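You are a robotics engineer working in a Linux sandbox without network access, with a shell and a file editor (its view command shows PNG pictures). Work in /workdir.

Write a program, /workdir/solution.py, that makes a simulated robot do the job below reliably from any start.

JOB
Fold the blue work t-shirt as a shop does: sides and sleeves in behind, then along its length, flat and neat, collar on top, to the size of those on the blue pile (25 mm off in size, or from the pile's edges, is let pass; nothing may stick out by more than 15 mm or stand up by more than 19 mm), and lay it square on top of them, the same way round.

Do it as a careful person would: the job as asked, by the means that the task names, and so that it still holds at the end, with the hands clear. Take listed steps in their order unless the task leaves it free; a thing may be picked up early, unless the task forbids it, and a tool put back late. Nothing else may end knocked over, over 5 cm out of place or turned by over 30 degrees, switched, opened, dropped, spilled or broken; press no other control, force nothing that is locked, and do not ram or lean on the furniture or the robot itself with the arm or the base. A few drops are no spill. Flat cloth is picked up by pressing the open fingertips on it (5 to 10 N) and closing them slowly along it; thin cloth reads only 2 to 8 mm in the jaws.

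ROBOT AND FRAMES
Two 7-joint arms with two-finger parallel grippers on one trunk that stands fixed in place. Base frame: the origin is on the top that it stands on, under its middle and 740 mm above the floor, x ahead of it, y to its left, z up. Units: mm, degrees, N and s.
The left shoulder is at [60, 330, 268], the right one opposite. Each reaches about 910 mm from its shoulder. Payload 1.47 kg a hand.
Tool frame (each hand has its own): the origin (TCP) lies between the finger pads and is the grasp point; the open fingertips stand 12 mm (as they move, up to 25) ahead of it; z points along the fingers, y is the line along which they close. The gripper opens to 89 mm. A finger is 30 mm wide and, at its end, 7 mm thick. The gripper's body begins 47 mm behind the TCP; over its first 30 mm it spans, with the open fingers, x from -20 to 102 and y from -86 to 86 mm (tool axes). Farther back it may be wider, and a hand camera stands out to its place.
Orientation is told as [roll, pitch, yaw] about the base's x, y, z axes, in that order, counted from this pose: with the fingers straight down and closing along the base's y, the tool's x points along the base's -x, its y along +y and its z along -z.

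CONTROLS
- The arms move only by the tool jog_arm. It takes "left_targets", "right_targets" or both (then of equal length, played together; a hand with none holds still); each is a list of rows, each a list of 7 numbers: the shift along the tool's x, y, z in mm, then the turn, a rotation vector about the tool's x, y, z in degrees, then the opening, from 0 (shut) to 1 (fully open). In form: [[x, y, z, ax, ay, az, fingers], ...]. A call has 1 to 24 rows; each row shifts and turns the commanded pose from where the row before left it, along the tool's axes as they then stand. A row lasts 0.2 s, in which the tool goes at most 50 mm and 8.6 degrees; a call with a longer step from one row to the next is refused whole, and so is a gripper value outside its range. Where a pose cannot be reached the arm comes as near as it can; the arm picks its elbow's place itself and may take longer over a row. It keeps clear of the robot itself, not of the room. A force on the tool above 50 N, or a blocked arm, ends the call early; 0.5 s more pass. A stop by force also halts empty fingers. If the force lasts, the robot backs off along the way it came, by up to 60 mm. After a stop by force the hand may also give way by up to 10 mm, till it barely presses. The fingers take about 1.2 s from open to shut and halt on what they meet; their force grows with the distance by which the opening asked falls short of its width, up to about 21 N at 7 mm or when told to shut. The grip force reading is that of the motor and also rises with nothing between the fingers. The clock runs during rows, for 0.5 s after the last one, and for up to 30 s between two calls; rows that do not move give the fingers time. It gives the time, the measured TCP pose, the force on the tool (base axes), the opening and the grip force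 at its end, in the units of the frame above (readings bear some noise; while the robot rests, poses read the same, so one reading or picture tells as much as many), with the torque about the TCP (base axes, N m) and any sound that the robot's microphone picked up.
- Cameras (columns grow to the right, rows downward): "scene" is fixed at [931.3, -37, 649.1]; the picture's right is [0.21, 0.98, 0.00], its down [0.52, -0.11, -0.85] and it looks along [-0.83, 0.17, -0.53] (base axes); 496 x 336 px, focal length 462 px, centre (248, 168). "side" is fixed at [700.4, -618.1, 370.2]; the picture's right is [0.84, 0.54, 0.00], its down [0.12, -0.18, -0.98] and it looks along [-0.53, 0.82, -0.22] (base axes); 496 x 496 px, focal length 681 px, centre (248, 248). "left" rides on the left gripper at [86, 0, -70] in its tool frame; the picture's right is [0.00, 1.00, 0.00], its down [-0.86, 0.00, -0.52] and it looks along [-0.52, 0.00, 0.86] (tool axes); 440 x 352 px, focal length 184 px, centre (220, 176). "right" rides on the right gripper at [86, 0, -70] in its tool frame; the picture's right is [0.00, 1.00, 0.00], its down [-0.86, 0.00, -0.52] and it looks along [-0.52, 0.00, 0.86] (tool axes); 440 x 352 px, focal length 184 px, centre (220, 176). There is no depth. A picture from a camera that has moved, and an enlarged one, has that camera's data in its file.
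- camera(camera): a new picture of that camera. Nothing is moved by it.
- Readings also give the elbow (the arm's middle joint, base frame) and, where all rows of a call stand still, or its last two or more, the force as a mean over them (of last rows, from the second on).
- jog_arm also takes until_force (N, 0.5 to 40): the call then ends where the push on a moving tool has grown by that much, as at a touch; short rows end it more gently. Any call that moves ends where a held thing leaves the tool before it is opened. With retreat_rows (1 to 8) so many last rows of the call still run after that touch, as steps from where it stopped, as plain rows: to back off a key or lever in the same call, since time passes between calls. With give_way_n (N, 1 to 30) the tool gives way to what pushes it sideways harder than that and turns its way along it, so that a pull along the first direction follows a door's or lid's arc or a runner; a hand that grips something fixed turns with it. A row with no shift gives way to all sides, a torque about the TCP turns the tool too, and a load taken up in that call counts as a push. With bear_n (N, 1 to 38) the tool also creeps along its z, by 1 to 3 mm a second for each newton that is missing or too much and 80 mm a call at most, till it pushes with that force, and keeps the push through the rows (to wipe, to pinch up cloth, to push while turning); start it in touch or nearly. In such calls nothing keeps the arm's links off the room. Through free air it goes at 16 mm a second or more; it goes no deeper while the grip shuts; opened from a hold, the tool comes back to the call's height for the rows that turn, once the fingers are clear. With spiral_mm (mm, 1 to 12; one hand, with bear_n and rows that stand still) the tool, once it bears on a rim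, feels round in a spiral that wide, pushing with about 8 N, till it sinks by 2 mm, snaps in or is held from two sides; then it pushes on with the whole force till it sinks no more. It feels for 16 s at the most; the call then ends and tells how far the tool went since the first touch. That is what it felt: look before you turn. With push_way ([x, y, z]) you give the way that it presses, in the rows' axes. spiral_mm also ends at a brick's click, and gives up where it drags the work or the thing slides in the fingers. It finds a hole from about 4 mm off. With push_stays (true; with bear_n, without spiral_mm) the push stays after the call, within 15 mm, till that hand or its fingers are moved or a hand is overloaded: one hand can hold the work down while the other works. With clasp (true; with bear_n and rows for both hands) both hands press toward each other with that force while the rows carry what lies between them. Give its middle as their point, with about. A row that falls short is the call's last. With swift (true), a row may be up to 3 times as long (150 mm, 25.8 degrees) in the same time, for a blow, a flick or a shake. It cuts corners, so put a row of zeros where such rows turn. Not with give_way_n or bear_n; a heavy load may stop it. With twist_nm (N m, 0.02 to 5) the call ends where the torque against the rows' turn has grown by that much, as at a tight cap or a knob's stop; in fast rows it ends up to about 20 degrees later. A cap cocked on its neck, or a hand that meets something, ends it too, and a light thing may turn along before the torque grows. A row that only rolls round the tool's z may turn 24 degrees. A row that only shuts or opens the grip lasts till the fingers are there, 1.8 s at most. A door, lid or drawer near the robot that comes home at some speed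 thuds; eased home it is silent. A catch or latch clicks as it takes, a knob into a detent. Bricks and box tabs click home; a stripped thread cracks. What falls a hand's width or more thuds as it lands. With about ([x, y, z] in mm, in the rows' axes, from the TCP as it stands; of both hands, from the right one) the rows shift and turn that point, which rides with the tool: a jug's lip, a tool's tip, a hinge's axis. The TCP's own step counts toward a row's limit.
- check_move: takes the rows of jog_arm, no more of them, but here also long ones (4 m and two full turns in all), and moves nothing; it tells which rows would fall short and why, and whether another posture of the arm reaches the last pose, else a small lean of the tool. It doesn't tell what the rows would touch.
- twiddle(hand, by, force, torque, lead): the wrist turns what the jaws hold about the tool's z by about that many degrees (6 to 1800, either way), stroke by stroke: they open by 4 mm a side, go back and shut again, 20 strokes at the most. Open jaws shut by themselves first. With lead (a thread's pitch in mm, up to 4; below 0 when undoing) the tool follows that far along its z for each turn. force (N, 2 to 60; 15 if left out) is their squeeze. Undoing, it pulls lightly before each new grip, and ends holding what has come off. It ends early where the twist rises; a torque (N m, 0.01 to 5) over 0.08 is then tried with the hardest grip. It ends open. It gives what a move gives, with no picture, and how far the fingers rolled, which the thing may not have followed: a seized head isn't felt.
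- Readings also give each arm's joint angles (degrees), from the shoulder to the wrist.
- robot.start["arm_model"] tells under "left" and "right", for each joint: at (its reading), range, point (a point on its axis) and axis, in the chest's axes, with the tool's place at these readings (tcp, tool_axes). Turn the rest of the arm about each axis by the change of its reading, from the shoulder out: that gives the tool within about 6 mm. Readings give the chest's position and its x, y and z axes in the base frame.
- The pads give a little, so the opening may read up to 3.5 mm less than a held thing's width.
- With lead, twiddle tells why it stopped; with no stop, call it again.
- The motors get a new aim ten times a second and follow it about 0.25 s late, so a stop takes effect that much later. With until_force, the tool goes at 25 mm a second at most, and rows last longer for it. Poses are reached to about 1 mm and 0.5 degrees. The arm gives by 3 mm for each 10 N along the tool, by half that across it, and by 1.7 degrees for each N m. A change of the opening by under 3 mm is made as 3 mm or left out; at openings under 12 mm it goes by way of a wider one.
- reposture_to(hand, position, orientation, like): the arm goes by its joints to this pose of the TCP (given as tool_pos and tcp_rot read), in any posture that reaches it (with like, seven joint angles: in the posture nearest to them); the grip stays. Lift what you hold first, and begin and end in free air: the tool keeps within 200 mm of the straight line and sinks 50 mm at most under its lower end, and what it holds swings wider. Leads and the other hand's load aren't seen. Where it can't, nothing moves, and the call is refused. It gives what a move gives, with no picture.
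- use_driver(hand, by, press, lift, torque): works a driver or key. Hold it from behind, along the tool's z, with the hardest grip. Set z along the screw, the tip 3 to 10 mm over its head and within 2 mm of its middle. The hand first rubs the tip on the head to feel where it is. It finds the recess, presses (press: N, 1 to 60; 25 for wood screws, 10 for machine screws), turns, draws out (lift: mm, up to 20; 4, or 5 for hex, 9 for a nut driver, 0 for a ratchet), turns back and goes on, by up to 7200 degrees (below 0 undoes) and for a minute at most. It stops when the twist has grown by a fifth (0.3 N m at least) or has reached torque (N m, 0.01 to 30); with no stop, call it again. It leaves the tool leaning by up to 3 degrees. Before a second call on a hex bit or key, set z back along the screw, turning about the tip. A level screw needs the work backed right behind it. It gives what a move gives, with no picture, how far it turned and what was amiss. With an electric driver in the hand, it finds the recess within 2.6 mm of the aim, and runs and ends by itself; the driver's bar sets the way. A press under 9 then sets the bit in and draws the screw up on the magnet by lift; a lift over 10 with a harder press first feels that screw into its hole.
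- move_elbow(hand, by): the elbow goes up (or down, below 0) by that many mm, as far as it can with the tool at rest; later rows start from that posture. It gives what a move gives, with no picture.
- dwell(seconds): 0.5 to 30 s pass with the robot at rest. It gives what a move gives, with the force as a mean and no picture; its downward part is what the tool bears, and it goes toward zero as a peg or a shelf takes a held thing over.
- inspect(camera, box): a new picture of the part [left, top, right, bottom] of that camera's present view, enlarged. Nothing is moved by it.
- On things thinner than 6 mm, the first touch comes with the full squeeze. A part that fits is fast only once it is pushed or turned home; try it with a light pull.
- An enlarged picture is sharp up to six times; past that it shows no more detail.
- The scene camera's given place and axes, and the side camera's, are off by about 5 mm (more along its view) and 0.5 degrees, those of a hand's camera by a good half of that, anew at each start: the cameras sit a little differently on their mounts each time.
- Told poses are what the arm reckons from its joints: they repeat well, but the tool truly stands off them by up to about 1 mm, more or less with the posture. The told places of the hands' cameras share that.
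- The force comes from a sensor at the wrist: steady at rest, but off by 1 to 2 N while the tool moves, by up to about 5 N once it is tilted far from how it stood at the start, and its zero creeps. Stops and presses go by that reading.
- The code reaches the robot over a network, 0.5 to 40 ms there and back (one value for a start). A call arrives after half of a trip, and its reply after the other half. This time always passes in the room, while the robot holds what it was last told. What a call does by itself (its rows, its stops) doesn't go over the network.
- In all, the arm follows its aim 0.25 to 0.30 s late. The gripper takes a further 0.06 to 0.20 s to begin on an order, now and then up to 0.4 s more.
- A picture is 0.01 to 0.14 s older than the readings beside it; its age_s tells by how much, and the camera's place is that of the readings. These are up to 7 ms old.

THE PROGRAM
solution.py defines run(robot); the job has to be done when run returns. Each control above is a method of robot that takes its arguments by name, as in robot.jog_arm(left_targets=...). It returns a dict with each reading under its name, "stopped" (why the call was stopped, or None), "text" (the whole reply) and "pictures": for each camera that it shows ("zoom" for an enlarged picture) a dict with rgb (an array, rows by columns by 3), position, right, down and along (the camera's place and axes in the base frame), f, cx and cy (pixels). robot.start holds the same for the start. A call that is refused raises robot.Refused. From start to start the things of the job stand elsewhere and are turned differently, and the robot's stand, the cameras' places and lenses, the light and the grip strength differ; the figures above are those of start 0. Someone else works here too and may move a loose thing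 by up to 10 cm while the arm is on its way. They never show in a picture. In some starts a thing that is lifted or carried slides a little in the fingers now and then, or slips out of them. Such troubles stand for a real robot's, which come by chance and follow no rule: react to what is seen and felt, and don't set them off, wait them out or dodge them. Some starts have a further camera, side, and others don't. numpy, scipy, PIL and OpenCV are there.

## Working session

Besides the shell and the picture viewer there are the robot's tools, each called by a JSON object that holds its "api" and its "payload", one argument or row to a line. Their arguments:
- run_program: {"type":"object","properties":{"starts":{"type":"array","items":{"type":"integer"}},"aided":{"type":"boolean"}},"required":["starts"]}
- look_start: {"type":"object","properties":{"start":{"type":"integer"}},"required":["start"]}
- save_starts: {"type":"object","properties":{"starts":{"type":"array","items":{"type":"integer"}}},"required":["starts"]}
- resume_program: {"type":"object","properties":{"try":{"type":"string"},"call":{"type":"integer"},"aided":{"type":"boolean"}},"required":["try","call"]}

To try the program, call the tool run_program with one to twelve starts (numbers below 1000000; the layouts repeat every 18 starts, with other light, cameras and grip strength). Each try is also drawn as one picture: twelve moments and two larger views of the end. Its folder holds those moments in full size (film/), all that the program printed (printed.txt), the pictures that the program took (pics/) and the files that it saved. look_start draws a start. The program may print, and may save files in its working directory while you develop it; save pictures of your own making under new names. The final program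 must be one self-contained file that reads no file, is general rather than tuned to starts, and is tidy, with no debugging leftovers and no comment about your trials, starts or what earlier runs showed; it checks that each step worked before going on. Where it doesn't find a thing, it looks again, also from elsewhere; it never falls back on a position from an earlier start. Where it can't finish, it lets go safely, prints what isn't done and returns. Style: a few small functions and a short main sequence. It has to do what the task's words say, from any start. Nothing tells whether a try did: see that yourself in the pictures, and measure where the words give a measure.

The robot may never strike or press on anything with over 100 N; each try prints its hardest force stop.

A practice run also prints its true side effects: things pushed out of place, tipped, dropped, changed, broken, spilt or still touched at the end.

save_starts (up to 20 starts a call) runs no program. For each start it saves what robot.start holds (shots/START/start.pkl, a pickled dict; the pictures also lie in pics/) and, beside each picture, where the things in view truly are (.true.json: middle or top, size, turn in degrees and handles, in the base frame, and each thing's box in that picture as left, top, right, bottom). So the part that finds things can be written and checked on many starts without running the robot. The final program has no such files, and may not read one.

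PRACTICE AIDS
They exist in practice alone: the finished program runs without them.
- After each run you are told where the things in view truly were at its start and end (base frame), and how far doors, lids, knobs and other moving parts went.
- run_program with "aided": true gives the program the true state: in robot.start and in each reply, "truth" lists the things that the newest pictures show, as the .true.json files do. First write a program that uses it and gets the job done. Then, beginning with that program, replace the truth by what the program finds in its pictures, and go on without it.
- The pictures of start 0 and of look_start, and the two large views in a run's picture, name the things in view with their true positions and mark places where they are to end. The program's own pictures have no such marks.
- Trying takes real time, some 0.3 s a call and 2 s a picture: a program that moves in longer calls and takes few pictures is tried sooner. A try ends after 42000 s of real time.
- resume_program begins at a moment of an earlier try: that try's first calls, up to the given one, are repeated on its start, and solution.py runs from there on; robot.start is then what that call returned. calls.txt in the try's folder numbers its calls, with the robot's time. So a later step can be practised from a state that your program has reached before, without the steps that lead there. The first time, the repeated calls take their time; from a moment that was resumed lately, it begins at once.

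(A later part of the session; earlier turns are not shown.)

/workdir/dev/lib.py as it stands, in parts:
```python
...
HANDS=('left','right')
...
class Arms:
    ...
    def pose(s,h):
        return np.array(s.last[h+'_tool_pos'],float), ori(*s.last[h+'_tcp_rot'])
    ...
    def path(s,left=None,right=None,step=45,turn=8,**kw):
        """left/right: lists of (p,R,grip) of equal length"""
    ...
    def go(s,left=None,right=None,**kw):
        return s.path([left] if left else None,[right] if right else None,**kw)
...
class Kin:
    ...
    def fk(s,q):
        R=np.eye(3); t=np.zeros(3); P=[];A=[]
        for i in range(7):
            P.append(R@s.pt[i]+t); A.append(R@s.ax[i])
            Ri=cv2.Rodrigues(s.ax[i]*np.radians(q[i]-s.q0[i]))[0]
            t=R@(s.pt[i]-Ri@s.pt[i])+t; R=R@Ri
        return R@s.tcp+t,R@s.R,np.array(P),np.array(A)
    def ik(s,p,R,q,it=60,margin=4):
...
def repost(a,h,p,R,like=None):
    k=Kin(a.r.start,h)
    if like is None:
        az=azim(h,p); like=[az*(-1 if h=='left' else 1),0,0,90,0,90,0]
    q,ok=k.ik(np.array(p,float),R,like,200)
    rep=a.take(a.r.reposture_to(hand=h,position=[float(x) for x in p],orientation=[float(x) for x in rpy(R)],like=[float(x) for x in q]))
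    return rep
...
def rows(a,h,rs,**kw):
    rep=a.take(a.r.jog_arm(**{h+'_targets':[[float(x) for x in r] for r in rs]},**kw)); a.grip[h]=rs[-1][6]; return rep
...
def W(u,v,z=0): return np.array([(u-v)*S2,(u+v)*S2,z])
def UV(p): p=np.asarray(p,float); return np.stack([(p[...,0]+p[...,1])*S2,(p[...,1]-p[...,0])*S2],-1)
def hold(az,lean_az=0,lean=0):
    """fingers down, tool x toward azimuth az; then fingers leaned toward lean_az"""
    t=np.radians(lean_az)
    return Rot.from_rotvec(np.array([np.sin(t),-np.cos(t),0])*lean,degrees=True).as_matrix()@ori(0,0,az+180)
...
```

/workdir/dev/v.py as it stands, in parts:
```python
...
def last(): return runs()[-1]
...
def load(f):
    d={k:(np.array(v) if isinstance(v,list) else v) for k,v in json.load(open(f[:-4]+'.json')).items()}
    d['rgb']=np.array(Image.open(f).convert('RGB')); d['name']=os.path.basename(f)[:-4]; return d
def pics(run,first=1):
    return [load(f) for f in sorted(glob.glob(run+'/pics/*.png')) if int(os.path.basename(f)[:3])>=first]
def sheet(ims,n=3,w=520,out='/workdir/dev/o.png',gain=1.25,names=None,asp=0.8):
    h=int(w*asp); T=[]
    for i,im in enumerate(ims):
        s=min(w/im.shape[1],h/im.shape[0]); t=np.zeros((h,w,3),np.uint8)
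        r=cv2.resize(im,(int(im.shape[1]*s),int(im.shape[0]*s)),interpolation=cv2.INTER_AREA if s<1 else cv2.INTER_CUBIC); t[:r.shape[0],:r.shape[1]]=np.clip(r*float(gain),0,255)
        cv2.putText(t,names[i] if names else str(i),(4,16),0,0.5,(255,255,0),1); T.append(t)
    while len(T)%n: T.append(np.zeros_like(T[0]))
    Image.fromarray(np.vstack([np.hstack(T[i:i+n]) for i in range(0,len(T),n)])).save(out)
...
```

{"api": "run_program", "payload": {
  "starts": [2,9,7,8,0,1,3,13],
  "aided": true
}}

```text
start 2: the program ran to its end; ended at 42 s after 27 calls; force stops 0; side effects: crew tee is still touched; picture: runs/007_start2/film.png
truly, at the start (base frame, mm): blue work t-shirt middle [302.0, 102.0, 17.0], its own corners (two of the hem, then the upper outer ends) [[306.0, -102.0, 2.0], [327.0, 81.0, 6.0], [339.0, 0.0, 1.0], [133.0, -120.0, 3.0]], the middle of its top edge [102.0, 93.0, 6.0], 29% lying open; folded blue t-shirt middle [636.0, 474.0, 29.0], turned 47.0 degrees; folded blue t-shirt middle [628.0, 473.0, 9.0], turned 45.0 degrees
truly, at the end (base frame, mm): blue work t-shirt middle [384.0, 45.0, -35.0], its own corners (two of the hem, then the upper outer ends) [[5.0, -55.0, 23.0], [238.0, -297.0, -134.0], [582.0, 33.0, -269.0], [311.0, 404.0, 14.0]], the middle of its top edge [633.0, 211.0, 2.0], 68% lying open; folded blue t-shirt middle [636.0, 474.0, 29.0], turned 47.0 degrees; folded blue t-shirt middle [628.0, 473.0, 9.0], turned 45.0 degrees
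variant 22 490 0 3
pinch left 3.4 s z 27.3 w 3.2
 T uv [[145, -289, 3], [288, -174, 6], [240, -240, 1], [219, -40, 198], [137, -6, 6]] top 202.0 open 0.24
hem moved [1. 0.]
pinch right 3.4 s z 27.8 w 3.6
 t 23.9 | l [380, -202] z380 F[0.1, 0.3, -1.1] w3.2 | r [60, -301] z296 F[0.2, 0.5, -0.2] w3.6
 t 26.0 | l [510, -439] z450 F[0.9, 0.4, -2.1] w3.2 | r [19, -440] z451 F[0.5, 0.8, 0.9] w3.6
 T uv [[-5, -456, 429], [-54, -547, -15], [329, -431, -138], [533, -443, 429], [451, -426, 93]] top 443.0 open 0.13
STOP stopped in row 3 (left hand): the force on the tool changed by as much as was asked; the commanded pose now lies on the row's line, as far along as the tool got
 t 30.7 | l [600, -441] z449 F[-1.7, -2.0, -2.0] w3.2 | r [21, -439] z450 F[2.8, 2.9, 0.6] w3.6
 T uv [[-1, -455, 429], [-2, -469, -28], [414, -453, -200], [624, -445, 429], [587, -438, 93]] top 442.0 open 0.09
span 579.1230439207197
 t 32.5 | l [573, -400] z200 F[-1.6, -1.7, -1.0] w3.2 | r [0, -400] z200 F[1.9, 2.1, -0.3] w3.6
 T uv [[-23, -406, 175], [-31, -407, -286], [393, -385, -462], [596, -395, 179], [568, -380, -166]] top 187.0 open 0.08
 t 34.4 | l [558, -219] z90 F[-1.1, -2.3, -0.5] w3.2 | r [-10, -280] z91 F[2.4, 1.6, -1.0] w3.2
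 T uv [[-33, -279, 65], [-14, -397, -351], [412, -401, -497], [581, -209, 71], [595, -371, -186]] top 77.0 open 0.29
STOP stopped in row 8 (left hand): the arm was blocked (forearm on something outside); the commanded pose is now the measured one
 t 36.9 | l [487, 42] z52 F[-0.6, -1.8, 0.2] w3.2 | r [-65, -93] z52 F[0.8, 1.5, -0.5] w3.2
 T uv [[-87, -93, 27], [-40, -383, -144], [432, -394, -248], [508, 56, 32], [584, -279, 2]] top 39.0 open 0.68
STOP stopped in row 2 (left hand): the arm was blocked (forearm on something outside); the commanded pose is now the measured one
STOP stopped in row 2 (left hand): the arm was blocked (forearm on something outside); the commanded pose is now the measured one
 t 41.8 | l [486, 40] z66 F[-0.2, 0.0, -0.2] w52.8 | r [-65, -102] z64 F[-0.4, 0.0, -0.6] w52.1
 T uv [[-35, -42, 23], [-42, -378, -134], [435, -388, -269], [506, 66, 14], [597, -298, 2]] top 24.0 open 0.68
636.3143105506897

start 9: the program ran to its end; ended at 48 s after 27 calls; force stops 0; side effects: crew tee is still touched; pressed on wall with the arm or base; picture: runs/007_start9/film.png
truly, at the start (base frame, mm): blue work t-shirt middle [365.0, 66.0, 17.0], its own corners (two of the hem, then the upper outer ends) [[339.0, -137.0, 2.0], [386.0, 41.0, 6.0], [386.0, -41.0, 1.0], [165.0, -130.0, 3.0]], the middle of its top edge [164.0, 85.0, 6.0], 29% lying open; folded blue t-shirt middle [662.0, 471.0, 29.0], turned 50.0 degrees; folded blue t-shirt middle [653.0, 467.0, 9.0], turned 48.0 degrees
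truly, at the end (base frame, mm): blue work t-shirt middle [378.0, 42.0, -34.0], its own corners (two of the hem, then the upper outer ends) [[2.0, -64.0, 2.0], [228.0, -303.0, -132.0], [580.0, 32.0, -267.0], [311.0, 397.0, 19.0]], the middle of its top edge [628.0, 212.0, 2.0], 68% lying open; folded blue t-shirt middle [662.0, 471.0, 29.0], turned 50.0 degrees; folded blue t-shirt middle [653.0, 467.0, 9.0], turned 48.0 degrees
variant 22 490 70 2
pinch left 6.5 s z 27.7 w 5.2
 T uv [[143, -337, 3], [302, -244, 6], [244, -302, 1], [237, -76, 199], [177, -55, 6]] top 202.0 open 0.23
hem moved [0.36192383 0.2485623 ]
pinch right 6.6 s z 27.7 w 6.5
 t 28.7 | l [380, -200] z380 F[0.1, -0.2, -1.2] w3.1 | r [59, -301] z296 F[0.1, 0.2, -0.4] w4.0
 t 30.8 | l [509, -441] z485 F[-0.6, -1.1, -2.2] w3.1 | r [20, -441] z416 F[0.1, 0.6, -0.4] w3.6
 T uv [[-5, -457, 395], [-20, -526, -39], [353, -431, -105], [531, -445, 464], [547, -473, 128]] top 477.0 open 0.15
STOP stopped in row 3 (left hand): the force on the tool changed by as much as was asked; the commanded pose now lies on the row's line, as far along as the tool got
 t 35.2 | l [594, -441] z484 F[-2.5, -3.3, -2.8] w3.1 | r [22, -440] z416 F[2.5, 2.8, 0.2] w3.6
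 T uv [[-2, -456, 395], [35, -462, -51], [444, -482, -184], [616, -445, 463], [603, -460, 129]] top 475.0 open 0.1
span 575.7260285934622
 t 36.8 | l [563, -400] z270 F[-1.4, -2.3, -1.3] w3.1 | r [0, -401] z200 F[1.8, 1.6, -0.1] w3.6
 T uv [[-25, -407, 173], [8, -397, -275], [426, -411, -412], [585, -395, 249], [581, -389, -93]] top 256.0 open 0.1
 t 38.9 | l [554, -220] z114 F[-1.0, -2.3, -1.1] w3.1 | r [-11, -280] z90 F[2.0, 1.7, -0.1] w3.6
 T uv [[-35, -279, 62], [-13, -384, -344], [414, -422, -487], [576, -209, 95], [592, -370, -172]] top 98.0 open 0.28
STOP stopped in row 8 (left hand): the arm was blocked (forearm on something outside); the commanded pose is now the measured one
 t 42.0 | l [483, 42] z55 F[-0.8, -1.9, -0.1] w3.1 | r [-64, -93] z53 F[1.0, 1.4, 0.1] w3.6
 T uv [[-88, -93, 24], [-53, -383, -139], [431, -392, -251], [503, 55, 36], [583, -279, 2]] top 39.0 open 0.68
STOP stopped in row 2 (left hand): the arm was blocked (forearm on something outside); the commanded pose is now the measured one
STOP stopped in row 3 (left hand): the arm was blocked (forearm on something outside); the commanded pose is now the measured one
 t 47.6 | l [479, 48] z102 F[0.4, -0.1, 0.0] w56.9 | r [-63, -109] z79 F[-0.1, -0.1, 0.1] w56.4
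 T uv [[-44, -47, 2], [-53, -375, -132], [433, -387, -267], [501, 61, 19], [594, -294, 2]] top 23.0 open 0.68
870.6321287155151

start 7: the program ran to its end; ended at 48 s after 27 calls; force stops 0; side effects: crew tee on the floor; pressed on wall with the arm or base; picture: runs/007_start7/film.png
truly, at the start (base frame, mm): blue work t-shirt middle [322.0, 77.0, 17.0], its own corners (two of the hem, then the upper outer ends) [[290.0, -124.0, 2.0], [343.0, 52.0, 6.0], [340.0, -30.0, 1.0], [116.0, -112.0, 3.0]], the middle of its top edge [123.0, 103.0, 6.0], 29% lying open; folded blue t-shirt middle [634.0, 476.0, 29.0], turned 39.0 degrees; folded blue t-shirt middle [632.0, 480.0, 9.0], turned 37.0 degrees
truly, at the end (base frame, mm): blue work t-shirt middle [471.0, -104.0, -722.0], its own corners (two of the hem, then the upper outer ends) [[342.0, -367.0, -738.0], [182.0, -311.0, -735.0], [509.0, -1.0, -739.0], [650.0, -78.0, -739.0]], the middle of its top edge [633.0, 110.0, -715.0], 29% lying open; folded blue t-shirt middle [632.0, 480.0, 9.0], turned 37.0 degrees; folded blue t-shirt middle [634.0, 476.0, 29.0], turned 39.0 degrees
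variant 50 460 0 3
pinch left 6.8 s z 27.1 w 4.0
 T uv [[117, -293, 3], [279, -206, 6], [219, -262, 1], [226, -23, 206], [160, -13, 6]] top 207.0 open 0.23
hem moved [ 0.17009766 -0.52302952]
pinch right 7.2 s z 27.4 w 4.4
 t 29.0 | l [380, -199] z381 F[0.1, 0.4, -0.9] w3.6 | r [60, -300] z298 F[0.1, 0.0, -0.7] w4.0
 t 31.0 | l [481, -440] z449 F[0.9, 1.8, -1.3] w3.6 | r [21, -440] z451 F[0.2, 0.3, -1.8] w4.0
 T uv [[1, -446, 442], [-53, -521, -10], [437, -547, -208], [521, -429, 423], [473, -432, 85]] top 442.0 open 0.13
STOP stopped in row 3 (left hand): the force on the tool changed by as much as was asked; the commanded pose now lies on the row's line, as far along as the tool got
 t 35.7 | l [571, -441] z450 F[-1.1, -0.5, -1.6] w3.6 | r [22, -440] z450 F[2.0, 2.3, -1.7] w3.6
 T uv [[2, -446, 441], [6, -482, -28], [412, -454, -197], [612, -431, 424], [559, -443, 89]] top 443.0 open 0.1
span 549.4234614575537
 t 37.5 | l [543, -400] z201 F[-1.6, -1.2, -0.9] w3.6 | r [0, -400] z201 F[1.7, 1.7, -1.4] w3.6
 T uv [[-20, -402, 190], [-27, -414, -286], [387, -386, -459], [584, -380, 181], [544, -381, -167]] top 190.0 open 0.09
 t 39.3 | l [529, -220] z89 F[-1.2, -2.3, -0.5] w3.6 | r [-10, -280] z90 F[1.9, 1.4, -0.7] w3.6
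 T uv [[-30, -279, 78], [-15, -401, -351], [414, -392, -496], [570, -197, 75], [583, -371, -186]] top 78.0 open 0.29
STOP stopped in row 8 (left hand): the arm was blocked (forearm on something outside); the commanded pose is now the measured one
 t 42.7 | l [460, 29] z55 F[-0.7, -1.6, -0.4] w3.6 | r [-63, -101] z54 F[0.8, 1.6, -0.3] w3.6
 T uv [[-84, -100, 42], [-42, -387, -150], [435, -397, -255], [498, 57, 41], [583, -284, 2]] top 42.0 open 0.66
STOP stopped in row 2 (left hand): the arm was blocked (forearm on something outside); the commanded pose is now the measured one
STOP stopped in row 2 (left hand): the arm was blocked (forearm on something outside); the commanded pose is now the measured one
 t 47.7 | l [456, 26] z79 F[-0.2, -0.1, -0.2] w52.8 | r [-62, -112] z76 F[-0.1, 0.0, -0.1] w52.4
 T uv [[-18, -501, -738], [-91, -349, -735], [359, -361, -739], [404, -515, -739], [525, -370, -715]] top -673.0 open 0.29
706.5730905532837

start 8: the program ran to its end; ended at 51 s after 27 calls; force stops 0; side effects: crew tee on the floor; pressed on wall with the arm or base; picture: runs/007_start8/film.png
truly, at the start (base frame, mm): blue work t-shirt middle [328.0, 87.0, 17.0], its own corners (two of the hem, then the upper outer ends) [[296.0, -115.0, 2.0], [349.0, 61.0, 6.0], [346.0, -21.0, 1.0], [123.0, -102.0, 3.0]], the middle of its top edge [129.0, 113.0, 6.0], 29% lying open; folded blue t-shirt middle [630.0, 478.0, 29.0], turned 44.0 degrees; folded blue t-shirt middle [625.0, 481.0, 9.0], turned 41.0 degrees
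truly, at the end (base frame, mm): blue work t-shirt middle [286.0, -331.0, -709.0], its own corners (two of the hem, then the upper outer ends) [[392.0, -466.0, -732.0], [259.0, -451.0, -738.0], [306.0, -274.0, -739.0], [325.0, -245.0, -739.0]], the middle of its top edge [274.0, -267.0, -738.0], 18% lying open; folded blue t-shirt middle [630.0, 478.0, 29.0], turned 44.0 degrees; folded blue t-shirt middle [625.0, 481.0, 9.0], turned 41.0 degrees
variant 80 430 0 2
pinch left 10.8 s z 26.5 w 3.6
 T uv [[129, -291, 3], [290, -204, 6], [230, -260, 1], [247, -25, 159], [171, -11, 6]] top 198.0 open 0.23
hem moved [1.13794141 0.1534446 ]
pinch right 7.0 s z 27.7 w 4.4
 t 33.1 | l [380, -200] z380 F[-0.3, 0.2, -0.5] w3.2 | r [60, -301] z297 F[-0.1, 0.3, -0.5] w4.4
 t 34.9 | l [451, -441] z450 F[-0.1, -0.1, -0.9] w2.7 | r [19, -441] z450 F[0.1, 0.6, -0.7] w4.1
 T uv [[-3, -454, 433], [-48, -375, -1], [240, -265, 11], [506, -434, 386], [478, -430, 74]] top 442.0 open 0.25
STOP stopped in row 3 (left hand): the force on the tool changed by as much as was asked; the commanded pose now lies on the row's line, as far along as the tool got
 t 39.9 | l [550, -440] z448 F[-2.2, -2.6, -1.1] w2.7 | r [22, -440] z450 F[2.4, 2.7, -0.8] w4.1
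 T uv [[-1, -453, 432], [6, -465, -28], [405, -457, -195], [559, -412, 383], [490, -441, 63]] top 442.0 open 0.1
span 528.6346469916629
STOP stopped in row 6 (left hand): the held thing left the tool; the commanded pose is now the measured one
 t 42.2 | l [523, -400] z200 F[-0.1, 0.0, 0.1] w0.0 | r [-1, -401] z199 F[-0.1, 0.1, -1.8] w4.1
 T uv [[-23, -405, 179], [-120, -481, -259], [-95, -448, -604], [149, -388, -352], [29, -476, -513]] top 188.0 open 0.09
STOP stopped in row 1 (left hand): the held thing left the tool; the commanded pose is now the measured one
 t 43.4 | l [520, -372] z183 F[0.0, 0.0, -0.1] w0.0 | r [-2, -381] z182 F[0.1, 0.7, -1.3] w4.1
 T uv [[-25, -385, 162], [54, -478, -292], [175, -438, -611], [145, -370, -369], [187, -414, -511]] top 170.0 open 0.09
STOP stopped in row 11 (left hand): the arm was blocked (forearm on something outside); the commanded pose is now the measured one
 t 46.5 | l [441, -2] z72 F[0.3, -0.6, 0.5] w0.0 | r [-62, -123] z70 F[0.6, 0.0, -0.6] w4.1 left hand out of reach, approached as far as the arm can
 T uv [[-85, -123, 50], [-50, -467, -163], [1, -373, -515], [42, -386, -272], [-2, -384, -424]] top 59.0 open 0.12
STOP stopped in row 2 (left hand): the arm was blocked (forearm on something outside); the commanded pose is now the measured one
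STOP stopped in row 2 (left hand): the arm was blocked (forearm on something outside); the commanded pose is now the measured one
 t 50.9 | l [435, -3] z91 F[-0.5, -0.2, 0.1] w48.5 | r [-59, -134] z84 F[-0.4, -0.1, 0.0] w49.1
 T uv [[-52, -607, -732], [-136, -502, -738], [23, -410, -739], [57, -403, -739], [5, -383, -738]] top -632.0 open 0.18
716.24072432518

start 0: the program crashed; ended at 4 s after 2 calls; force stops 0; side effects: none; picture: runs/007_start0/film.png
truly, at the start (base frame, mm): blue work t-shirt middle [260.0, -3.0, 17.0], its own corners (two of the hem, then the upper outer ends) [[237.0, -206.0, 2.0], [282.0, -28.0, 6.0], [282.0, -110.0, 1.0], [63.0, -201.0, 3.0]], the middle of its top edge [60.0, 14.0, 6.0], 29% lying open; folded blue t-shirt middle [540.0, 449.0, 29.0], turned 45.0 degrees; folded blue t-shirt middle [535.0, 451.0, 9.0], turned 42.0 degrees
truly, at the end (base frame, mm): blue work t-shirt middle [260.0, -3.0, 17.0], its own corners (two of the hem, then the upper outer ends) [[237.0, -206.0, 2.0], [282.0, -28.0, 6.0], [282.0, -110.0, 1.0], [63.0, -201.0, 3.0]], the middle of its top edge [60.0, 14.0, 6.0], 29% lying open; folded blue t-shirt middle [540.0, 449.0, 29.0], turned 45.0 degrees; folded blue t-shirt middle [535.0, 451.0, 9.0], turned 42.0 degrees
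variant 22 490 0 2
Traceback (most recent call last):
  File "solution.py", line 187, in run
    repost(a,'left',[*sl,200],hold(35+th))
    ~~~~~~^^^^^^^^^^^^^^^^^^^^^^^^^^^^^^^^
  File "solution.py", line 109, in repost
    rep=a.take(a.r.reposture_to(hand=h,position=[float(x) for x in p],orientation=[float(x) for x in rpy(R)],like=[float(x) for x in q]))
               ~~~~~~~~~~~~~~~~^^^^^^^^^^^^^^^^^^^^^^^^^^^^^^^^^^^^^^^^^^^^^^^^^^^^^^^^^^^^^^^^^^^^^^^^^^^^^^^^^^^^^^^^^^^^^^^^^^^^^^^^^
Refused: it found no way there; nothing moved

start 1: the program ran to its end; ended at 41 s after 27 calls; force stops 0; side effects: crew tee on the floor; picture: runs/007_start1/film.png
truly, at the start (base frame, mm): blue work t-shirt middle [319.0, 78.0, 17.0], its own corners (two of the hem, then the upper outer ends) [[328.0, -126.0, 2.0], [344.0, 57.0, 6.0], [358.0, -23.0, 1.0], [155.0, -148.0, 3.0]], the middle of its top edge [118.0, 64.0, 6.0], 29% lying open; folded blue t-shirt middle [604.0, 486.0, 29.0], turned 54.0 degrees; folded blue t-shirt middle [593.0, 478.0, 9.0], turned 51.0 degrees
truly, at the end (base frame, mm): blue work t-shirt middle [485.0, -90.0, -723.0], its own corners (two of the hem, then the upper outer ends) [[352.0, -373.0, -738.0], [198.0, -291.0, -738.0], [541.0, 23.0, -739.0], [663.0, -75.0, -739.0]], the middle of its top edge [629.0, 140.0, -731.0], 30% lying open; folded blue t-shirt middle [604.0, 486.0, 29.0], turned 54.0 degrees; folded blue t-shirt middle [593.0, 478.0, 9.0], turned 51.0 degrees
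variant 50 460 70 1
pinch left 1.7 s z 27.3 w 3.7
 T uv [[143, -321, 3], [284, -203, 6], [237, -269, 1], [233, -62, 202], [129, -38, 6]] top 205.0 open 0.24
hem moved [0.52780942 0.01534736]
pinch right 5.8 s z 27.8 w 5.9
 t 22.9 | l [380, -201] z380 F[0.3, 0.0, -0.6] w3.7 | r [60, -301] z297 F[-0.4, 0.5, -0.6] w3.7
 t 24.9 | l [479, -441] z485 F[0.2, -0.4, -0.6] w3.7 | r [20, -440] z416 F[-0.4, 0.3, -0.2] w3.7
 T uv [[-4, -456, 394], [-3, -546, -56], [338, -416, -43], [520, -432, 459], [437, -420, 124]] top 478.0 open 0.16
STOP stopped in row 3 (left hand): the force on the tool changed by as much as was asked; the commanded pose now lies on the row's line, as far along as the tool got
 t 29.4 | l [567, -440] z485 F[-1.2, -2.4, -1.3] w3.7 | r [21, -439] z416 F[1.8, 2.4, 0.0] w3.7
 T uv [[-1, -456, 394], [52, -462, -62], [441, -464, -175], [607, -429, 458], [566, -419, 125]] top 477.0 open 0.09
span 549.7140438446156
 t 31.0 | l [537, -399] z270 F[-1.4, -1.8, -0.8] w3.7 | r [-1, -400] z200 F[1.4, 1.5, -0.3] w3.7
 T uv [[-23, -405, 174], [22, -400, -286], [418, -402, -402], [577, -379, 249], [542, -366, -99]] top 257.0 open 0.08
 t 33.0 | l [528, -219] z115 F[-0.7, -2.0, -0.7] w3.7 | r [-9, -280] z90 F[1.6, 1.0, 0.0] w3.7
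 T uv [[-31, -277, 64], [-8, -395, -350], [436, -403, -484], [569, -195, 97], [565, -349, -173]] top 102.0 open 0.28
STOP stopped in row 8 (left hand): the arm was blocked (forearm on something outside); the commanded pose is now the measured one
 t 36.2 | l [460, 26] z59 F[-0.4, -1.4, -0.2] w3.7 | r [-62, -105] z55 F[0.4, 1.5, -0.2] w3.7
 T uv [[-84, -104, 29], [-37, -383, -159], [438, -393, -258], [497, 56, 41], [585, -288, 2]] top 46.0 open 0.65
STOP stopped in row 2 (left hand): the arm was blocked (forearm on something outside); the commanded pose is now the measured one
STOP stopped in row 2 (left hand): the arm was blocked (forearm on something outside); the commanded pose is now the measured one
 t 41.1 | l [457, 22] z81 F[0.1, -0.1, -0.2] w52.7 | r [-61, -114] z74 F[0.2, 0.1, 0.2] w52.4
 T uv [[-15, -513, -738], [-66, -346, -738], [399, -366, -739], [416, -522, -739], [544, -346, -731]] top -683.0 open 0.3
644.5992393493652

start 3: the program ran to its end; ended at 40 s after 27 calls; force stops 0; side effects: crew tee is still touched; picture: runs/007_start3/film.png
truly, at the start (base frame, mm): blue work t-shirt middle [309.0, 124.0, 17.0], its own corners (two of the hem, then the upper outer ends) [[254.0, -73.0, 2.0], [326.0, 96.0, 6.0], [314.0, 15.0, 1.0], [83.0, -41.0, 3.0]], the middle of its top edge [113.0, 172.0, 6.0], 29% lying open
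truly, at the end (base frame, mm): blue work t-shirt middle [380.0, 41.0, -35.0], its own corners (two of the hem, then the upper outer ends) [[-10.0, -63.0, 17.0], [231.0, -300.0, -134.0], [575.0, 41.0, -270.0], [303.0, 401.0, 3.0]], the middle of its top edge [632.0, 211.0, 2.0], 68% lying open; folded blue t-shirt middle [635.0, 492.0, 29.0], turned 47.0 degrees; folded blue t-shirt middle [628.0, 491.0, 9.0], turned 45.0 degrees
variant 22 490 -50 1
pinch left 1.8 s z 27.2 w 4.0
STOP stopped in row 10 (left hand): the arm was blocked (upper arm on something outside); the commanded pose is now the measured one
 T uv [[127, -232, 3], [298, -163, 6], [233, -211, 1], [177, 11, 160], [202, 42, 6]] top 169.0 open 0.24
hem moved [ 0.43339555 -0.75148452]
pinch right 2.3 s z 27.6 w 4.0
 t 21.6 | l [379, -199] z382 F[0.4, -0.3, -0.8] w3.6 | r [60, -300] z298 F[-0.3, 0.4, -0.1] w4.0
 t 23.7 | l [510, -440] z426 F[1.0, -1.0, -0.6] w3.6 | r [20, -440] z475 F[-0.2, -0.1, -0.8] w4.0
 T uv [[-6, -454, 455], [-37, -557, 9], [283, -221, 14], [532, -446, 402], [457, -407, 70]] top 466.0 open 0.24
STOP stopped in row 3 (left hand): the force on the tool changed by as much as was asked; the commanded pose now lies on the row's line, as far along as the tool got
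 t 28.5 | l [605, -440] z424 F[-1.1, -3.1, -0.5] w3.6 | r [22, -440] z474 F[2.1, 2.4, -1.1] w4.0
 T uv [[-4, -454, 455], [-35, -476, -2], [404, -425, -213], [627, -446, 400], [571, -448, 68]] top 465.0 open 0.1
span 585.9320267744374
 t 30.5 | l [576, -401] z149 F[-1.8, -2.4, -0.4] w3.6 | r [-1, -401] z200 F[1.3, 1.8, -0.9] w3.6
 T uv [[-25, -405, 177], [-62, -426, -284], [375, -372, -500], [598, -396, 125], [547, -393, -218]] top 188.0 open 0.09
 t 32.2 | l [565, -219] z75 F[-1.1, -2.7, -0.1] w3.6 | r [-10, -280] z91 F[2.0, 1.4, -0.3] w3.6
 T uv [[-34, -279, 68], [-18, -398, -352], [422, -387, -505], [587, -208, 52], [592, -375, -194]] top 77.0 open 0.29
STOP stopped in row 8 (left hand): the arm was blocked (forearm on something outside); the commanded pose is now the measured one
 t 34.7 | l [493, 53] z48 F[-0.3, -1.9, -0.3] w3.6 | r [-67, -85] z51 F[0.7, 1.4, 0.1] w3.6
 T uv [[-92, -83, 29], [-41, -385, -138], [429, -387, -244], [513, 66, 25], [583, -271, 2]] top 38.0 open 0.69
STOP stopped in row 2 (left hand): the arm was blocked (forearm on something outside); the commanded pose is now the measured one
STOP stopped in row 2 (left hand): the arm was blocked (forearm on something outside); the commanded pose is now the measured one
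 t 39.6 | l [491, 48] z62 F[0.1, -0.3, -0.3] w52.4 | r [-66, -95] z63 F[-0.5, 0.0, 0.1] w52.4
 T uv [[-52, -37, 17], [-49, -375, -134], [436, -378, -270], [498, 69, 3], [596, -298, 2]] top 23.0 open 0.68
556.725084066391

start 13: the program ran to its end; ended at 40 s after 27 calls; force stops 0; side effects: crew tee on the floor; pressed on wall with the arm or base; picture: runs/007_start13/film.png
truly, at the start (base frame, mm): blue work t-shirt middle [286.0, 141.0, 17.0], its own corners (two of the hem, then the upper outer ends) [[286.0, -64.0, 2.0], [311.0, 118.0, 6.0], [321.0, 37.0, 1.0], [113.0, -78.0, 3.0]], the middle of its top edge [85.0, 135.0, 6.0], 29% lying open; folded blue t-shirt middle [594.0, 529.0, 29.0], turned 43.0 degrees; folded blue t-shirt middle [589.0, 532.0, 9.0], turned 41.0 degrees
truly, at the end (base frame, mm): blue work t-shirt middle [463.0, -107.0, -723.0], its own corners (two of the hem, then the upper outer ends) [[350.0, -362.0, -738.0], [166.0, -318.0, -733.0], [501.0, 13.0, -739.0], [643.0, -83.0, -739.0]], the middle of its top edge [634.0, 107.0, -729.0], 29% lying open; folded blue t-shirt middle [589.0, 532.0, 9.0], turned 41.0 degrees; folded blue t-shirt middle [594.0, 529.0, 29.0], turned 43.0 degrees
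variant 80 430 70 3
pinch left 3.5 s z 27.0 w 3.6
 T uv [[158, -248, 4], [303, -136, 6], [253, -201, 1], [248, 1, 186], [156, 35, 6]] top 211.0 open 0.24
hem moved [1.08840918 0.08795829]
pinch right 3.2 s z 27.7 w 3.6
 t 21.8 | l [381, -200] z380 F[0.6, 0.4, -1.0] w3.1 | r [60, -301] z296 F[0.1, 0.6, -0.2] w3.6
 t 24.6 | l [450, -439] z485 F[0.5, 0.7, -2.7] w3.1 | r [19, -439] z415 F[0.0, 1.2, -0.2] w3.6
 T uv [[-6, -455, 393], [-1, -409, -62], [435, -556, -180], [494, -417, 428], [436, -406, 116]] top 477.0 open 0.13
STOP stopped in row 3 (left hand): the force on the tool changed by as much as was asked; the commanded pose now lies on the row's line, as far along as the tool got
 t 28.9 | l [532, -440] z484 F[-1.1, -1.0, -3.4] w3.1 | r [21, -439] z416 F[2.3, 3.2, 0.0] w3.6
 T uv [[-3, -455, 393], [55, -460, -61], [425, -466, -170], [576, -421, 427], [525, -397, 118]] top 476.0 open 0.1
span 516.0451336850294
 t 30.5 | l [505, -398] z271 F[-1.2, -1.2, -1.6] w3.1 | r [-1, -401] z200 F[1.9, 2.2, -0.4] w3.6
 T uv [[-25, -405, 173], [32, -395, -285], [402, -400, -395], [551, -360, 223], [498, -358, -106]] top 258.0 open 0.09
 t 32.5 | l [494, -221] z113 F[-0.6, -2.3, -0.3] w3.1 | r [-11, -280] z90 F[1.7, 1.5, 0.2] w3.1
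 T uv [[-35, -278, 63], [-6, -392, -350], [440, -412, -478], [547, -185, 66], [514, -339, -177]] top 102.0 open 0.27
STOP stopped in row 8 (left hand): the arm was blocked (forearm on something outside); the commanded pose is now the measured one
 t 35.2 | l [429, 12] z62 F[-0.4, -1.9, 0.0] w3.1 | r [-59, -116] z57 F[0.6, 1.4, -0.3] w3.1 left hand out of reach, approached as far as the arm can
 T uv [[-83, -115, 30], [-38, -382, -162], [456, -405, -253], [477, 54, 14], [516, -330, 2]] top 50.0 open 0.61
STOP stopped in row 2 (left hand): the arm was blocked (forearm on something outside); the commanded pose is now the measured one
STOP stopped in row 2 (left hand): the arm was blocked (forearm on something outside); the commanded pose is now the measured one
 t 40.4 | l [428, 9] z74 F[0.3, 0.2, 0.0] w52.0 | r [-59, -124] z68 F[-0.1, 0.2, -0.3] w52.4
 T uv [[-8, -503, -738], [-107, -342, -733], [363, -345, -739], [396, -513, -739], [524, -373, -729]] top -681.0 open 0.29
610.5661835670471
```

```bash
cd /workdir; python3 - <<'E'
import sys; sys.path.insert(0,'/workdir/dev')
from v import *
a=pics('runs/007_start2'); b=pics('runs/007_start3'); c=pics('runs/007_start9')
print([p['name'] for p in a])
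sel=[a[1],a[3],a[4],a[5],a[7],a[8],a[-1],b[-1],c[-1]]
sheet([q['rgb'] for q in sel],3,496,names=[q['name'] for q in sel],asp=0.68)
E
```

```text
['007_left', '009_scene', '013_right', '016_scene', '018_scene', '019_left', '021_scene', '023_scene', '025_scene', '029_left', '030_scene']
```

View /workdir/dev/o.png

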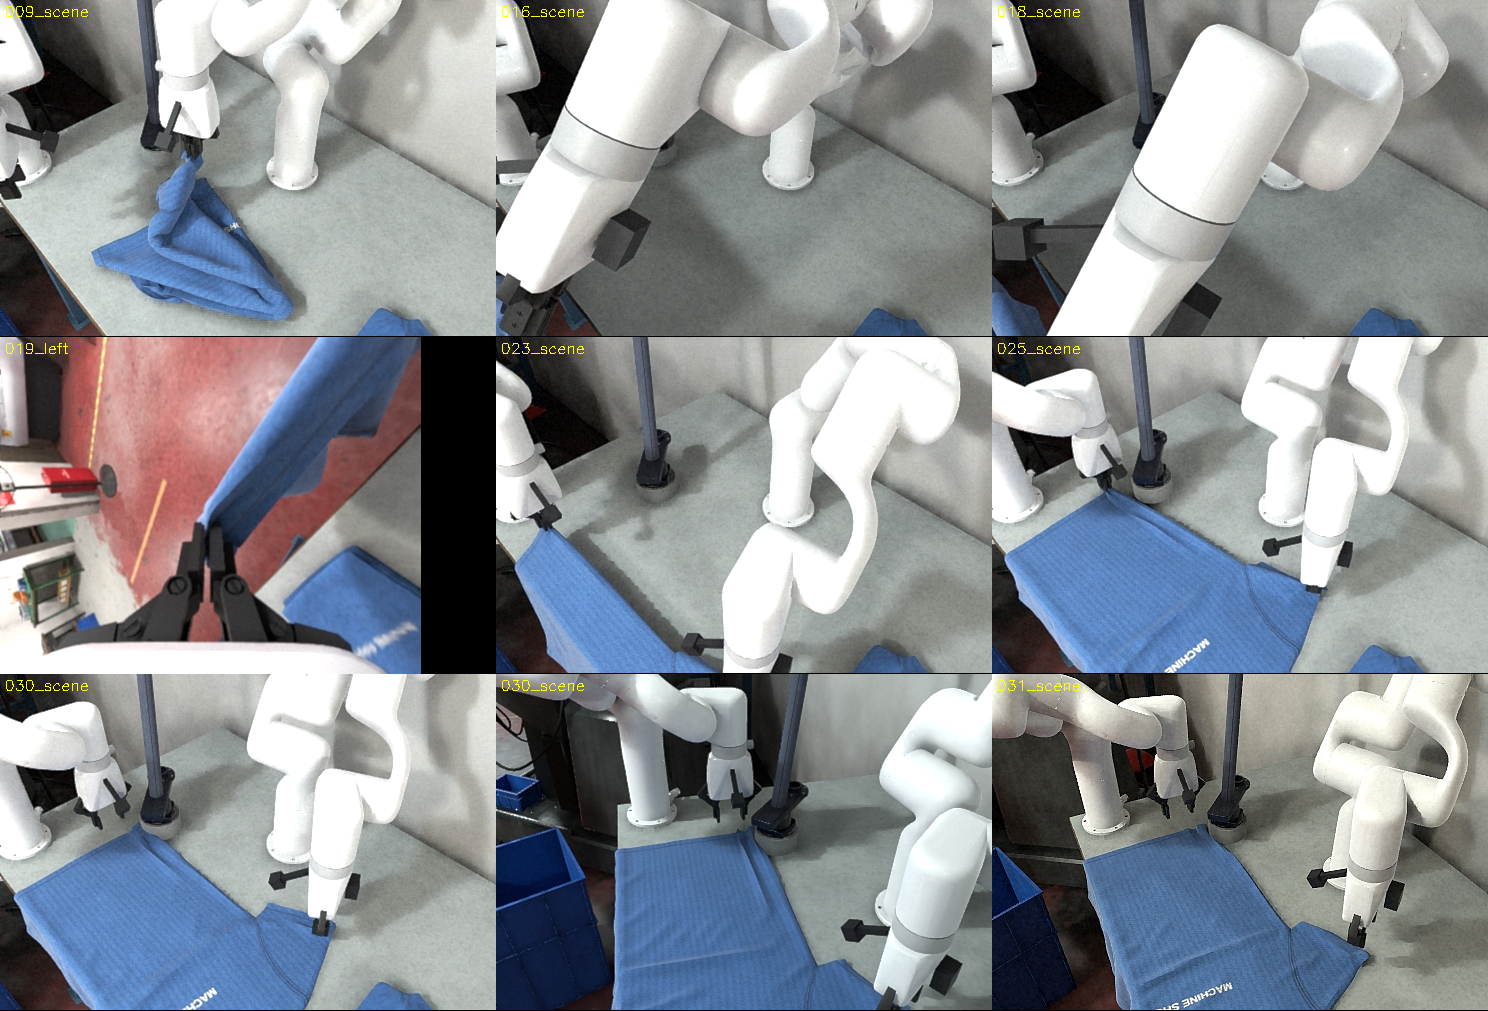

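```bash
cd /workdir; cat > dev/e1.py <<'E'
def run(robot):
    a=Arms(robot); log=[]
    repost(a,'right',W(30,-480,300),hold(20))
    repost(a,'left',W(500,-200,300),hold(-20))
    def walk(h,p,R):
        p0,R0=a.pose(h); rv=Rot.from_matrix(R0.T@R).as_rotvec(degrees=True)
        n=int(max(np.linalg.norm(p-p0)/44,np.linalg.norm(rv)/7.9)//3+1)
        for k in range(1,n+1):
            q0=a.last[h+'_joint angles']
            r=a.go(**{h:(p0+(p-p0)*k/n,R0@Rot.from_rotvec(rv*k/n,degrees=True).as_matrix(),0.3)})
            log.append((h,q0,a.last[h+'_joint angles'],a.last[h+'_elbow'],a.last['time'],r['stopped']))
    walk('left',W(500,-200,300),hold(-110)); walk('left',W(500,-200,300),hold(70))
    walk('left',W(500,-200,300),hold(-20))
    walk('left',W(550,-440,450),hold(-20,-45,40)); walk('left',W(560,-200,150),hold(-20)); walk('left',W(540,100,150),hold(-10))
    walk('left',W(540,100,150),hold(120)); walk('left',W(500,-250,200),hold(30)); walk('left',W(50,-200,200),hold(0)); walk('left',W(300,-250,250),hold(-45))
    for i in range(3):
        q0=a.last['left_joint angles']; rows(a,'left',[[0,0,0,0,0,0,.3]]*8); log.append(('left',q0,a.last['left_joint angles'],a.last['left_elbow'],a.last['time'],'still'))
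    walk('left',W(500,-200,300),hold(-20))
    walk('right',W(20,-440,450),hold(45,-45,40)); walk('right',W(0,-280,120),hold(45)); walk('right',W(-90,-80,120),hold(45)); walk('right',W(220,-50,150),hold(-30)); walk('right',W(450,-200,300),hold(45,45,40))
    pickle.dump(log,open('log.pkl','wb'))
E
cat dev/lib.py dev/e1.py > solution.py
```

```text
(no output)
```

{"api": "run_program", "payload": {
  "starts": [9]
}}

```text
start 9: the program ran to its end; ended at 86 s after 63 calls; force stops 0; side effects: none; picture: runs/008_start9/film.png
truly, at the start (base frame, mm): blue work t-shirt middle [365.0, 66.0, 17.0], its own corners (two of the hem, then the upper outer ends) [[339.0, -137.0, 2.0], [386.0, 41.0, 6.0], [386.0, -41.0, 1.0], [165.0, -130.0, 3.0]], the middle of its top edge [164.0, 85.0, 6.0], 29% lying open; folded blue t-shirt middle [662.0, 471.0, 29.0], turned 50.0 degrees; folded blue t-shirt middle [653.0, 467.0, 9.0], turned 48.0 degrees
truly, at the end (base frame, mm): blue work t-shirt middle [365.0, 66.0, 17.0], its own corners (two of the hem, then the upper outer ends) [[339.0, -137.0, 2.0], [386.0, 41.0, 6.0], [386.0, -41.0, 1.0], [165.0, -130.0, 3.0]], the middle of its top edge [164.0, 85.0, 6.0], 29% lying open; folded blue t-shirt middle [662.0, 471.0, 29.0], turned 50.0 degrees; folded blue t-shirt middle [653.0, 467.0, 9.0], turned 48.0 degrees
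```

```bash
cd /workdir; cat > dev/fitctl.py <<'E'
import sys; sys.path.insert(0,'/workdir/dev')
from v import *
np.set_printoptions(precision=1,suppress=True,linewidth=150)
log=pickle.load(open(last()+'/log.pkl','rb')); s=pickle.load(open('shots/9/start.pkl','rb'))
K={h:Kin(s,h) for h in HANDS}
def follow(k,q,p1,R1,n=6):
    p0,R0,_,_=k.fk(q); rv=Rot.from_matrix(R0.T@R1).as_rotvec()
    for i in range(1,n+1): q,_=k.ik(p0+(p1-p0)*i/n,R0@Rot.from_rotvec(rv*i/n).as_matrix(),q,30,0)
    return q
for h,q0,q1,el,t,st in log:
    k=K[h]; p1,R1,_,_=k.fk(q1); q=follow(k,np.array(q0),p1,R1)
    print(h[0],np.array(q1),'err %.1f'%np.linalg.norm(q-q1),np.round(np.array(q1)-q)[[0,2,4,6]],'el',UV(el).round(),st or '')
E
python3 dev/fitctl.py
```

```text
l [ 11.9  -5.7   3.2 111.4   0.3  74.2 -27.6] err 0.1 [-0.  0.  0. -0.] el [286. 170.] 
l [ 12.7  -5.7   2.3 111.3   0.2  74.3 -49.8] err 0.1 [-0.  0.  0. -0.] el [287. 170.] 
l [ 13.5  -5.2   1.5 110.9   0.2  74.6 -72.7] err 0.2 [-0.  0.  0. -0.] el [289. 168.] 
l [ 14.4  -5.8   0.7 111.5   0.2  74.  -94.8] err 0.0 [-0.  0.  0. -0.] el [287. 171.] 
l [ 13.4  -5.8   1.7 111.5   0.2  74.  -72.1] err 0.1 [-0.  0. -0.  0.] el [286. 170.] 
l [ 12.3  -5.8   2.7 111.5   0.2  74.  -50.1] err 0.2 [-0.  0.  0.  0.] el [286. 170.] 
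l [ 11.4  -5.4   3.6 111.    0.6  74.5 -27.7] err 0.0 [-0.  0. -0.  0.] el [286. 169.] 
l [ 10.4  -5.8   4.5 111.6   0.5  74.   -5.3] err 0.1 [-0.  0. -0.  0.] el [285. 170.] 
l [  9.4  -5.7   5.7 111.4   0.3  74.2  17.7] err 0.2 [-0.  0.  0.  0.] el [285. 169.] 
l [  8.4  -5.5   6.4 111.    0.4  74.4  39.5] err 0.0 [ 0. -0. -0.  0.] el [286. 168.] 
l [  7.5  -5.6   7.5 111.2   0.6  74.3  62.3] err 0.1 [-0.  0.  0.  0.] el [284. 168.] 
l [  6.3  -5.7   8.1 111.3   1.3  74.3  84.1] err 0.1 [-0.  0. -0.  0.] el [284. 168.] 
l [  7.3  -5.5   7.4 111.2   1.1  74.4  61.8] err 0.1 [-0.  0.  0. -0.] el [285. 168.] 
l [  8.2  -5.6   6.5 111.1   0.8  74.5  39.6] err 0.0 [ 0. -0.  0. -0.] el [285. 169.] 
l [  9.1  -5.4   5.8 110.9   0.6  74.5  17. ] err 0.1 [-0.  0.  0. -0.] el [286. 168.] 
l [  9.9  -5.5   4.9 111.1   0.4  74.5  -5. ] err 0.0 [-0.  0.  0. -0.] el [286. 168.] 
l [ 10.3   0.    5.  100.6   7.1  67.8  -7. ] err 0.1 [-0.  0.  0. -0.] el [302. 145.] 
l [10.5  7.9  5.7 87.8 13.3 61.5 -7.8] err 0.1 [-0.  0. -0.  0.] el [324. 112.] 
l [ 15.   17.6   2.   74.2  21.6  53.6 -10.6] err 7.3 [ 4. -5.  2. -1.] el [344.  69.] 
l [ 13.7   9.2   0.3  94.4  16.9  54.2 -13.1] err 0.5 [-0.  0. -0.  0.] el [327. 106.] 
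l [ 13.    6.1  -1.4 109.5   8.9  53.4 -13. ] err 0.3 [-0.  0. -0.  0.] el [320. 121.] 
l [ 12.    7.6  -3.2 121.3   0.8  51.  -11.6] err 0.4 [-0.  0. -0.  0.] el [328. 116.] 
l [  8.1  -7.   -6.7 138.3  -0.8  48.6 -14.5] err 0.2 [-0.  0.  0. -0.] el [291. 182.] 
l [  2.1 -21.2 -11.8 151.1  -5.4  50.1 -18.6] err 0.0 [-0.  0.  0. -0.] el [244. 241.] 
l [ -7.9 -35.  -18.5 160.1 -13.3  53.9 -25.6] err 0.2 [-0.  0.  0. -0.] el [184. 281.] 
l [-12.2 -33.9 -13.8 160.  -10.   53.5  -6.1] err 0.1 [-0.  0.  0. -0.] el [181. 267.] 
l [-16.6 -33.8  -9.5 160.3  -7.   53.2  12.8] err 0.0 [-0.  0.  0.  0.] el [175. 255.] 
l [-20.9 -33.3  -5.3 160.3  -3.6  52.9  31.6] err 0.2 [-0.  0.  0. -0.] el [171. 243.] 
l [-25.2 -33.3  -0.8 160.4  -0.5  52.7  51. ] err 0.0 [-0.  0.  0.  0.] el [166. 231.] 
l [-29.6 -32.9   3.8 160.1   2.3  53.   70.6] err 0.0 [ 0. -0. -0.  0.] el [163. 219.] 
l [-33.8 -33.3   8.  160.2   5.4  53.   89.4] err 0.0 [-0.  0.  0.  0.] el [158. 206.] 
l [-23.3 -27.6  13.2 153.7   7.6  53.6  81.4] err 0.1 [-0.  0. -0. -0.] el [187. 213.] 
l [-16.1 -18.2  17.6 143.8   6.5  53.8  71.6] err 0.2 [ 0. -0. -0.  0.] el [230. 199.] 
l [-11.   -6.5  21.9 130.5   3.1  55.5  61.5] err 0.3 [ 0. -0. -0.  0.] el [278. 166.] 
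l [ -6.4   6.9  25.7 114.3  -4.1  59.5  51.1] err 0.6 [ 0. -0.  0. -0.] el [326. 122.] 
l [ -0.8  -3.6  30.9 125.3   1.8  57.9  51.3] err 0.6 [ 0. -0. -0.  0.] el [276. 153.] 
l [  6.7 -10.7  37.1 130.8   7.2  58.   54.8] err 0.5 [ 0. -0. -0.  0.] el [243. 182.] 
l [ 13.9 -11.   44.8 129.9   9.4  58.3  60.3] err 0.5 [ 0. -0. -0.  0.] el [234. 189.] 
l [ 19.2  -2.8  55.2 123.5   2.6  58.3  73.1] err 0.5 [ 0. -0. -0.  0.] el [243. 158.] 
l [ 15.3 -10.5  40.9 126.    7.8  61.8  30. ] err 0.5 [ 0. -0. -0.  0.] el [239. 187.] 
l [ 10.9  -6.8  29.7 119.8   3.8  66.2  -6.6] err 0.4 [ 0. -0. -0.  0.] el [259. 168.] 
l [ 10.9  -6.9  29.8 119.8   3.7  66.3  -6.4] err 0.0 [-0.  0.  0. -0.] el [259. 168.] still
l [ 10.9  -6.9  29.8 119.8   3.7  66.3  -6.4] err 0.0 [0. 0. 0. 0.] el [259. 168.] still
l [ 10.9  -6.9  29.8 119.8   3.7  66.3  -6.4] err 0.0 [0. 0. 0. 0.] el [259. 168.] still
l [  4.7  -9.   22.3 118.3   3.6  70.1  -7.3] err 0.4 [ 0. -0. -0.  0.] el [261. 177.] 
l [ -1.5  -5.6  15.7 111.    1.8  74.7  -6.3] err 0.3 [ 0. -0. -0.  0.] el [281. 165.] 
r [  6.2 -45.7   8.6 133.9 -12.1  82.8 -18.9] err 0.2 [ 0. -0. -0. -0.] el [-321. -161.] 
r [  9.2 -54.2  15.9 132.  -23.   83.5 -25.1] err 0.1 [ 0. -0. -0.  0.] el [-352. -142.] 
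r [ 15.3 -59.8  16.4 146.3 -11.2  83.3 -19.6] err 0.3 [ 0. -0. -0.  0.] el [-382. -150.] 
r [ 22.6 -63.9  16.  162.    1.5  76.9 -15.1] err 0.5 [ 0. -0. -0.  0.] el [-408. -170.] 
r [ 31.2 -59.5  15.9 177.   15.5  62.8 -13. ] err 0.6 [ 0. -0. -0.  0.] el [-408. -207.] 
r [ 53.8 -71.7  30.3 178.5  30.3  73.    9.5] err 1.1 [ 0. -1. -1.  0.] el [-455. -290.] 
r [ 65.8 -61.4  46.8 169.9  43.2  68.6  28.9] err 4.0 [ 2. -2. -2.  1.] el [-428. -325.] 
r [ 45.4 -47.5  50.  161.4  40.6  60.6  35.4] err 0.5 [ 0. -0. -0.  0.] el [-384. -237.] 
r [ 24.7 -35.1  59.2 150.2  36.3  55.9  48.7] err 1.1 [-1.  1.  0. -0.] el [-313. -182.] 
r [  2.2 -24.   73.7 137.9  29.   53.1  67.2] err 0.7 [ 0. -0. -0.  0.] el [-235. -167.] 
r [-32.  -24.6 100.3 122.6  29.5  56.6  81.8] err 2.0 [ 0. -1.  1. -1.] el [-170. -137.] 
r [-33.7 -23.9  97.6 120.1  20.6  50.7  65.7] err 0.8 [ 0. -0.  1. -0.] el [-164. -143.] 
r [-39.6 -22.   98.8 117.8  13.7  42.3  47.8] err 0.6 [ 0. -0.  0. -0.] el [-150. -154.] 
r [-49.3 -17.8 103.8 116.9   9.5  29.8  27.5] err 0.7 [ 0. -0.  0. -0.] el [-133. -179.] 
r [-69.8 -15.1 121.3 115.4  15.7  15.1  -2.7] err 2.5 [ 1. -1.  2. -1.] el [-107. -202.] 
```

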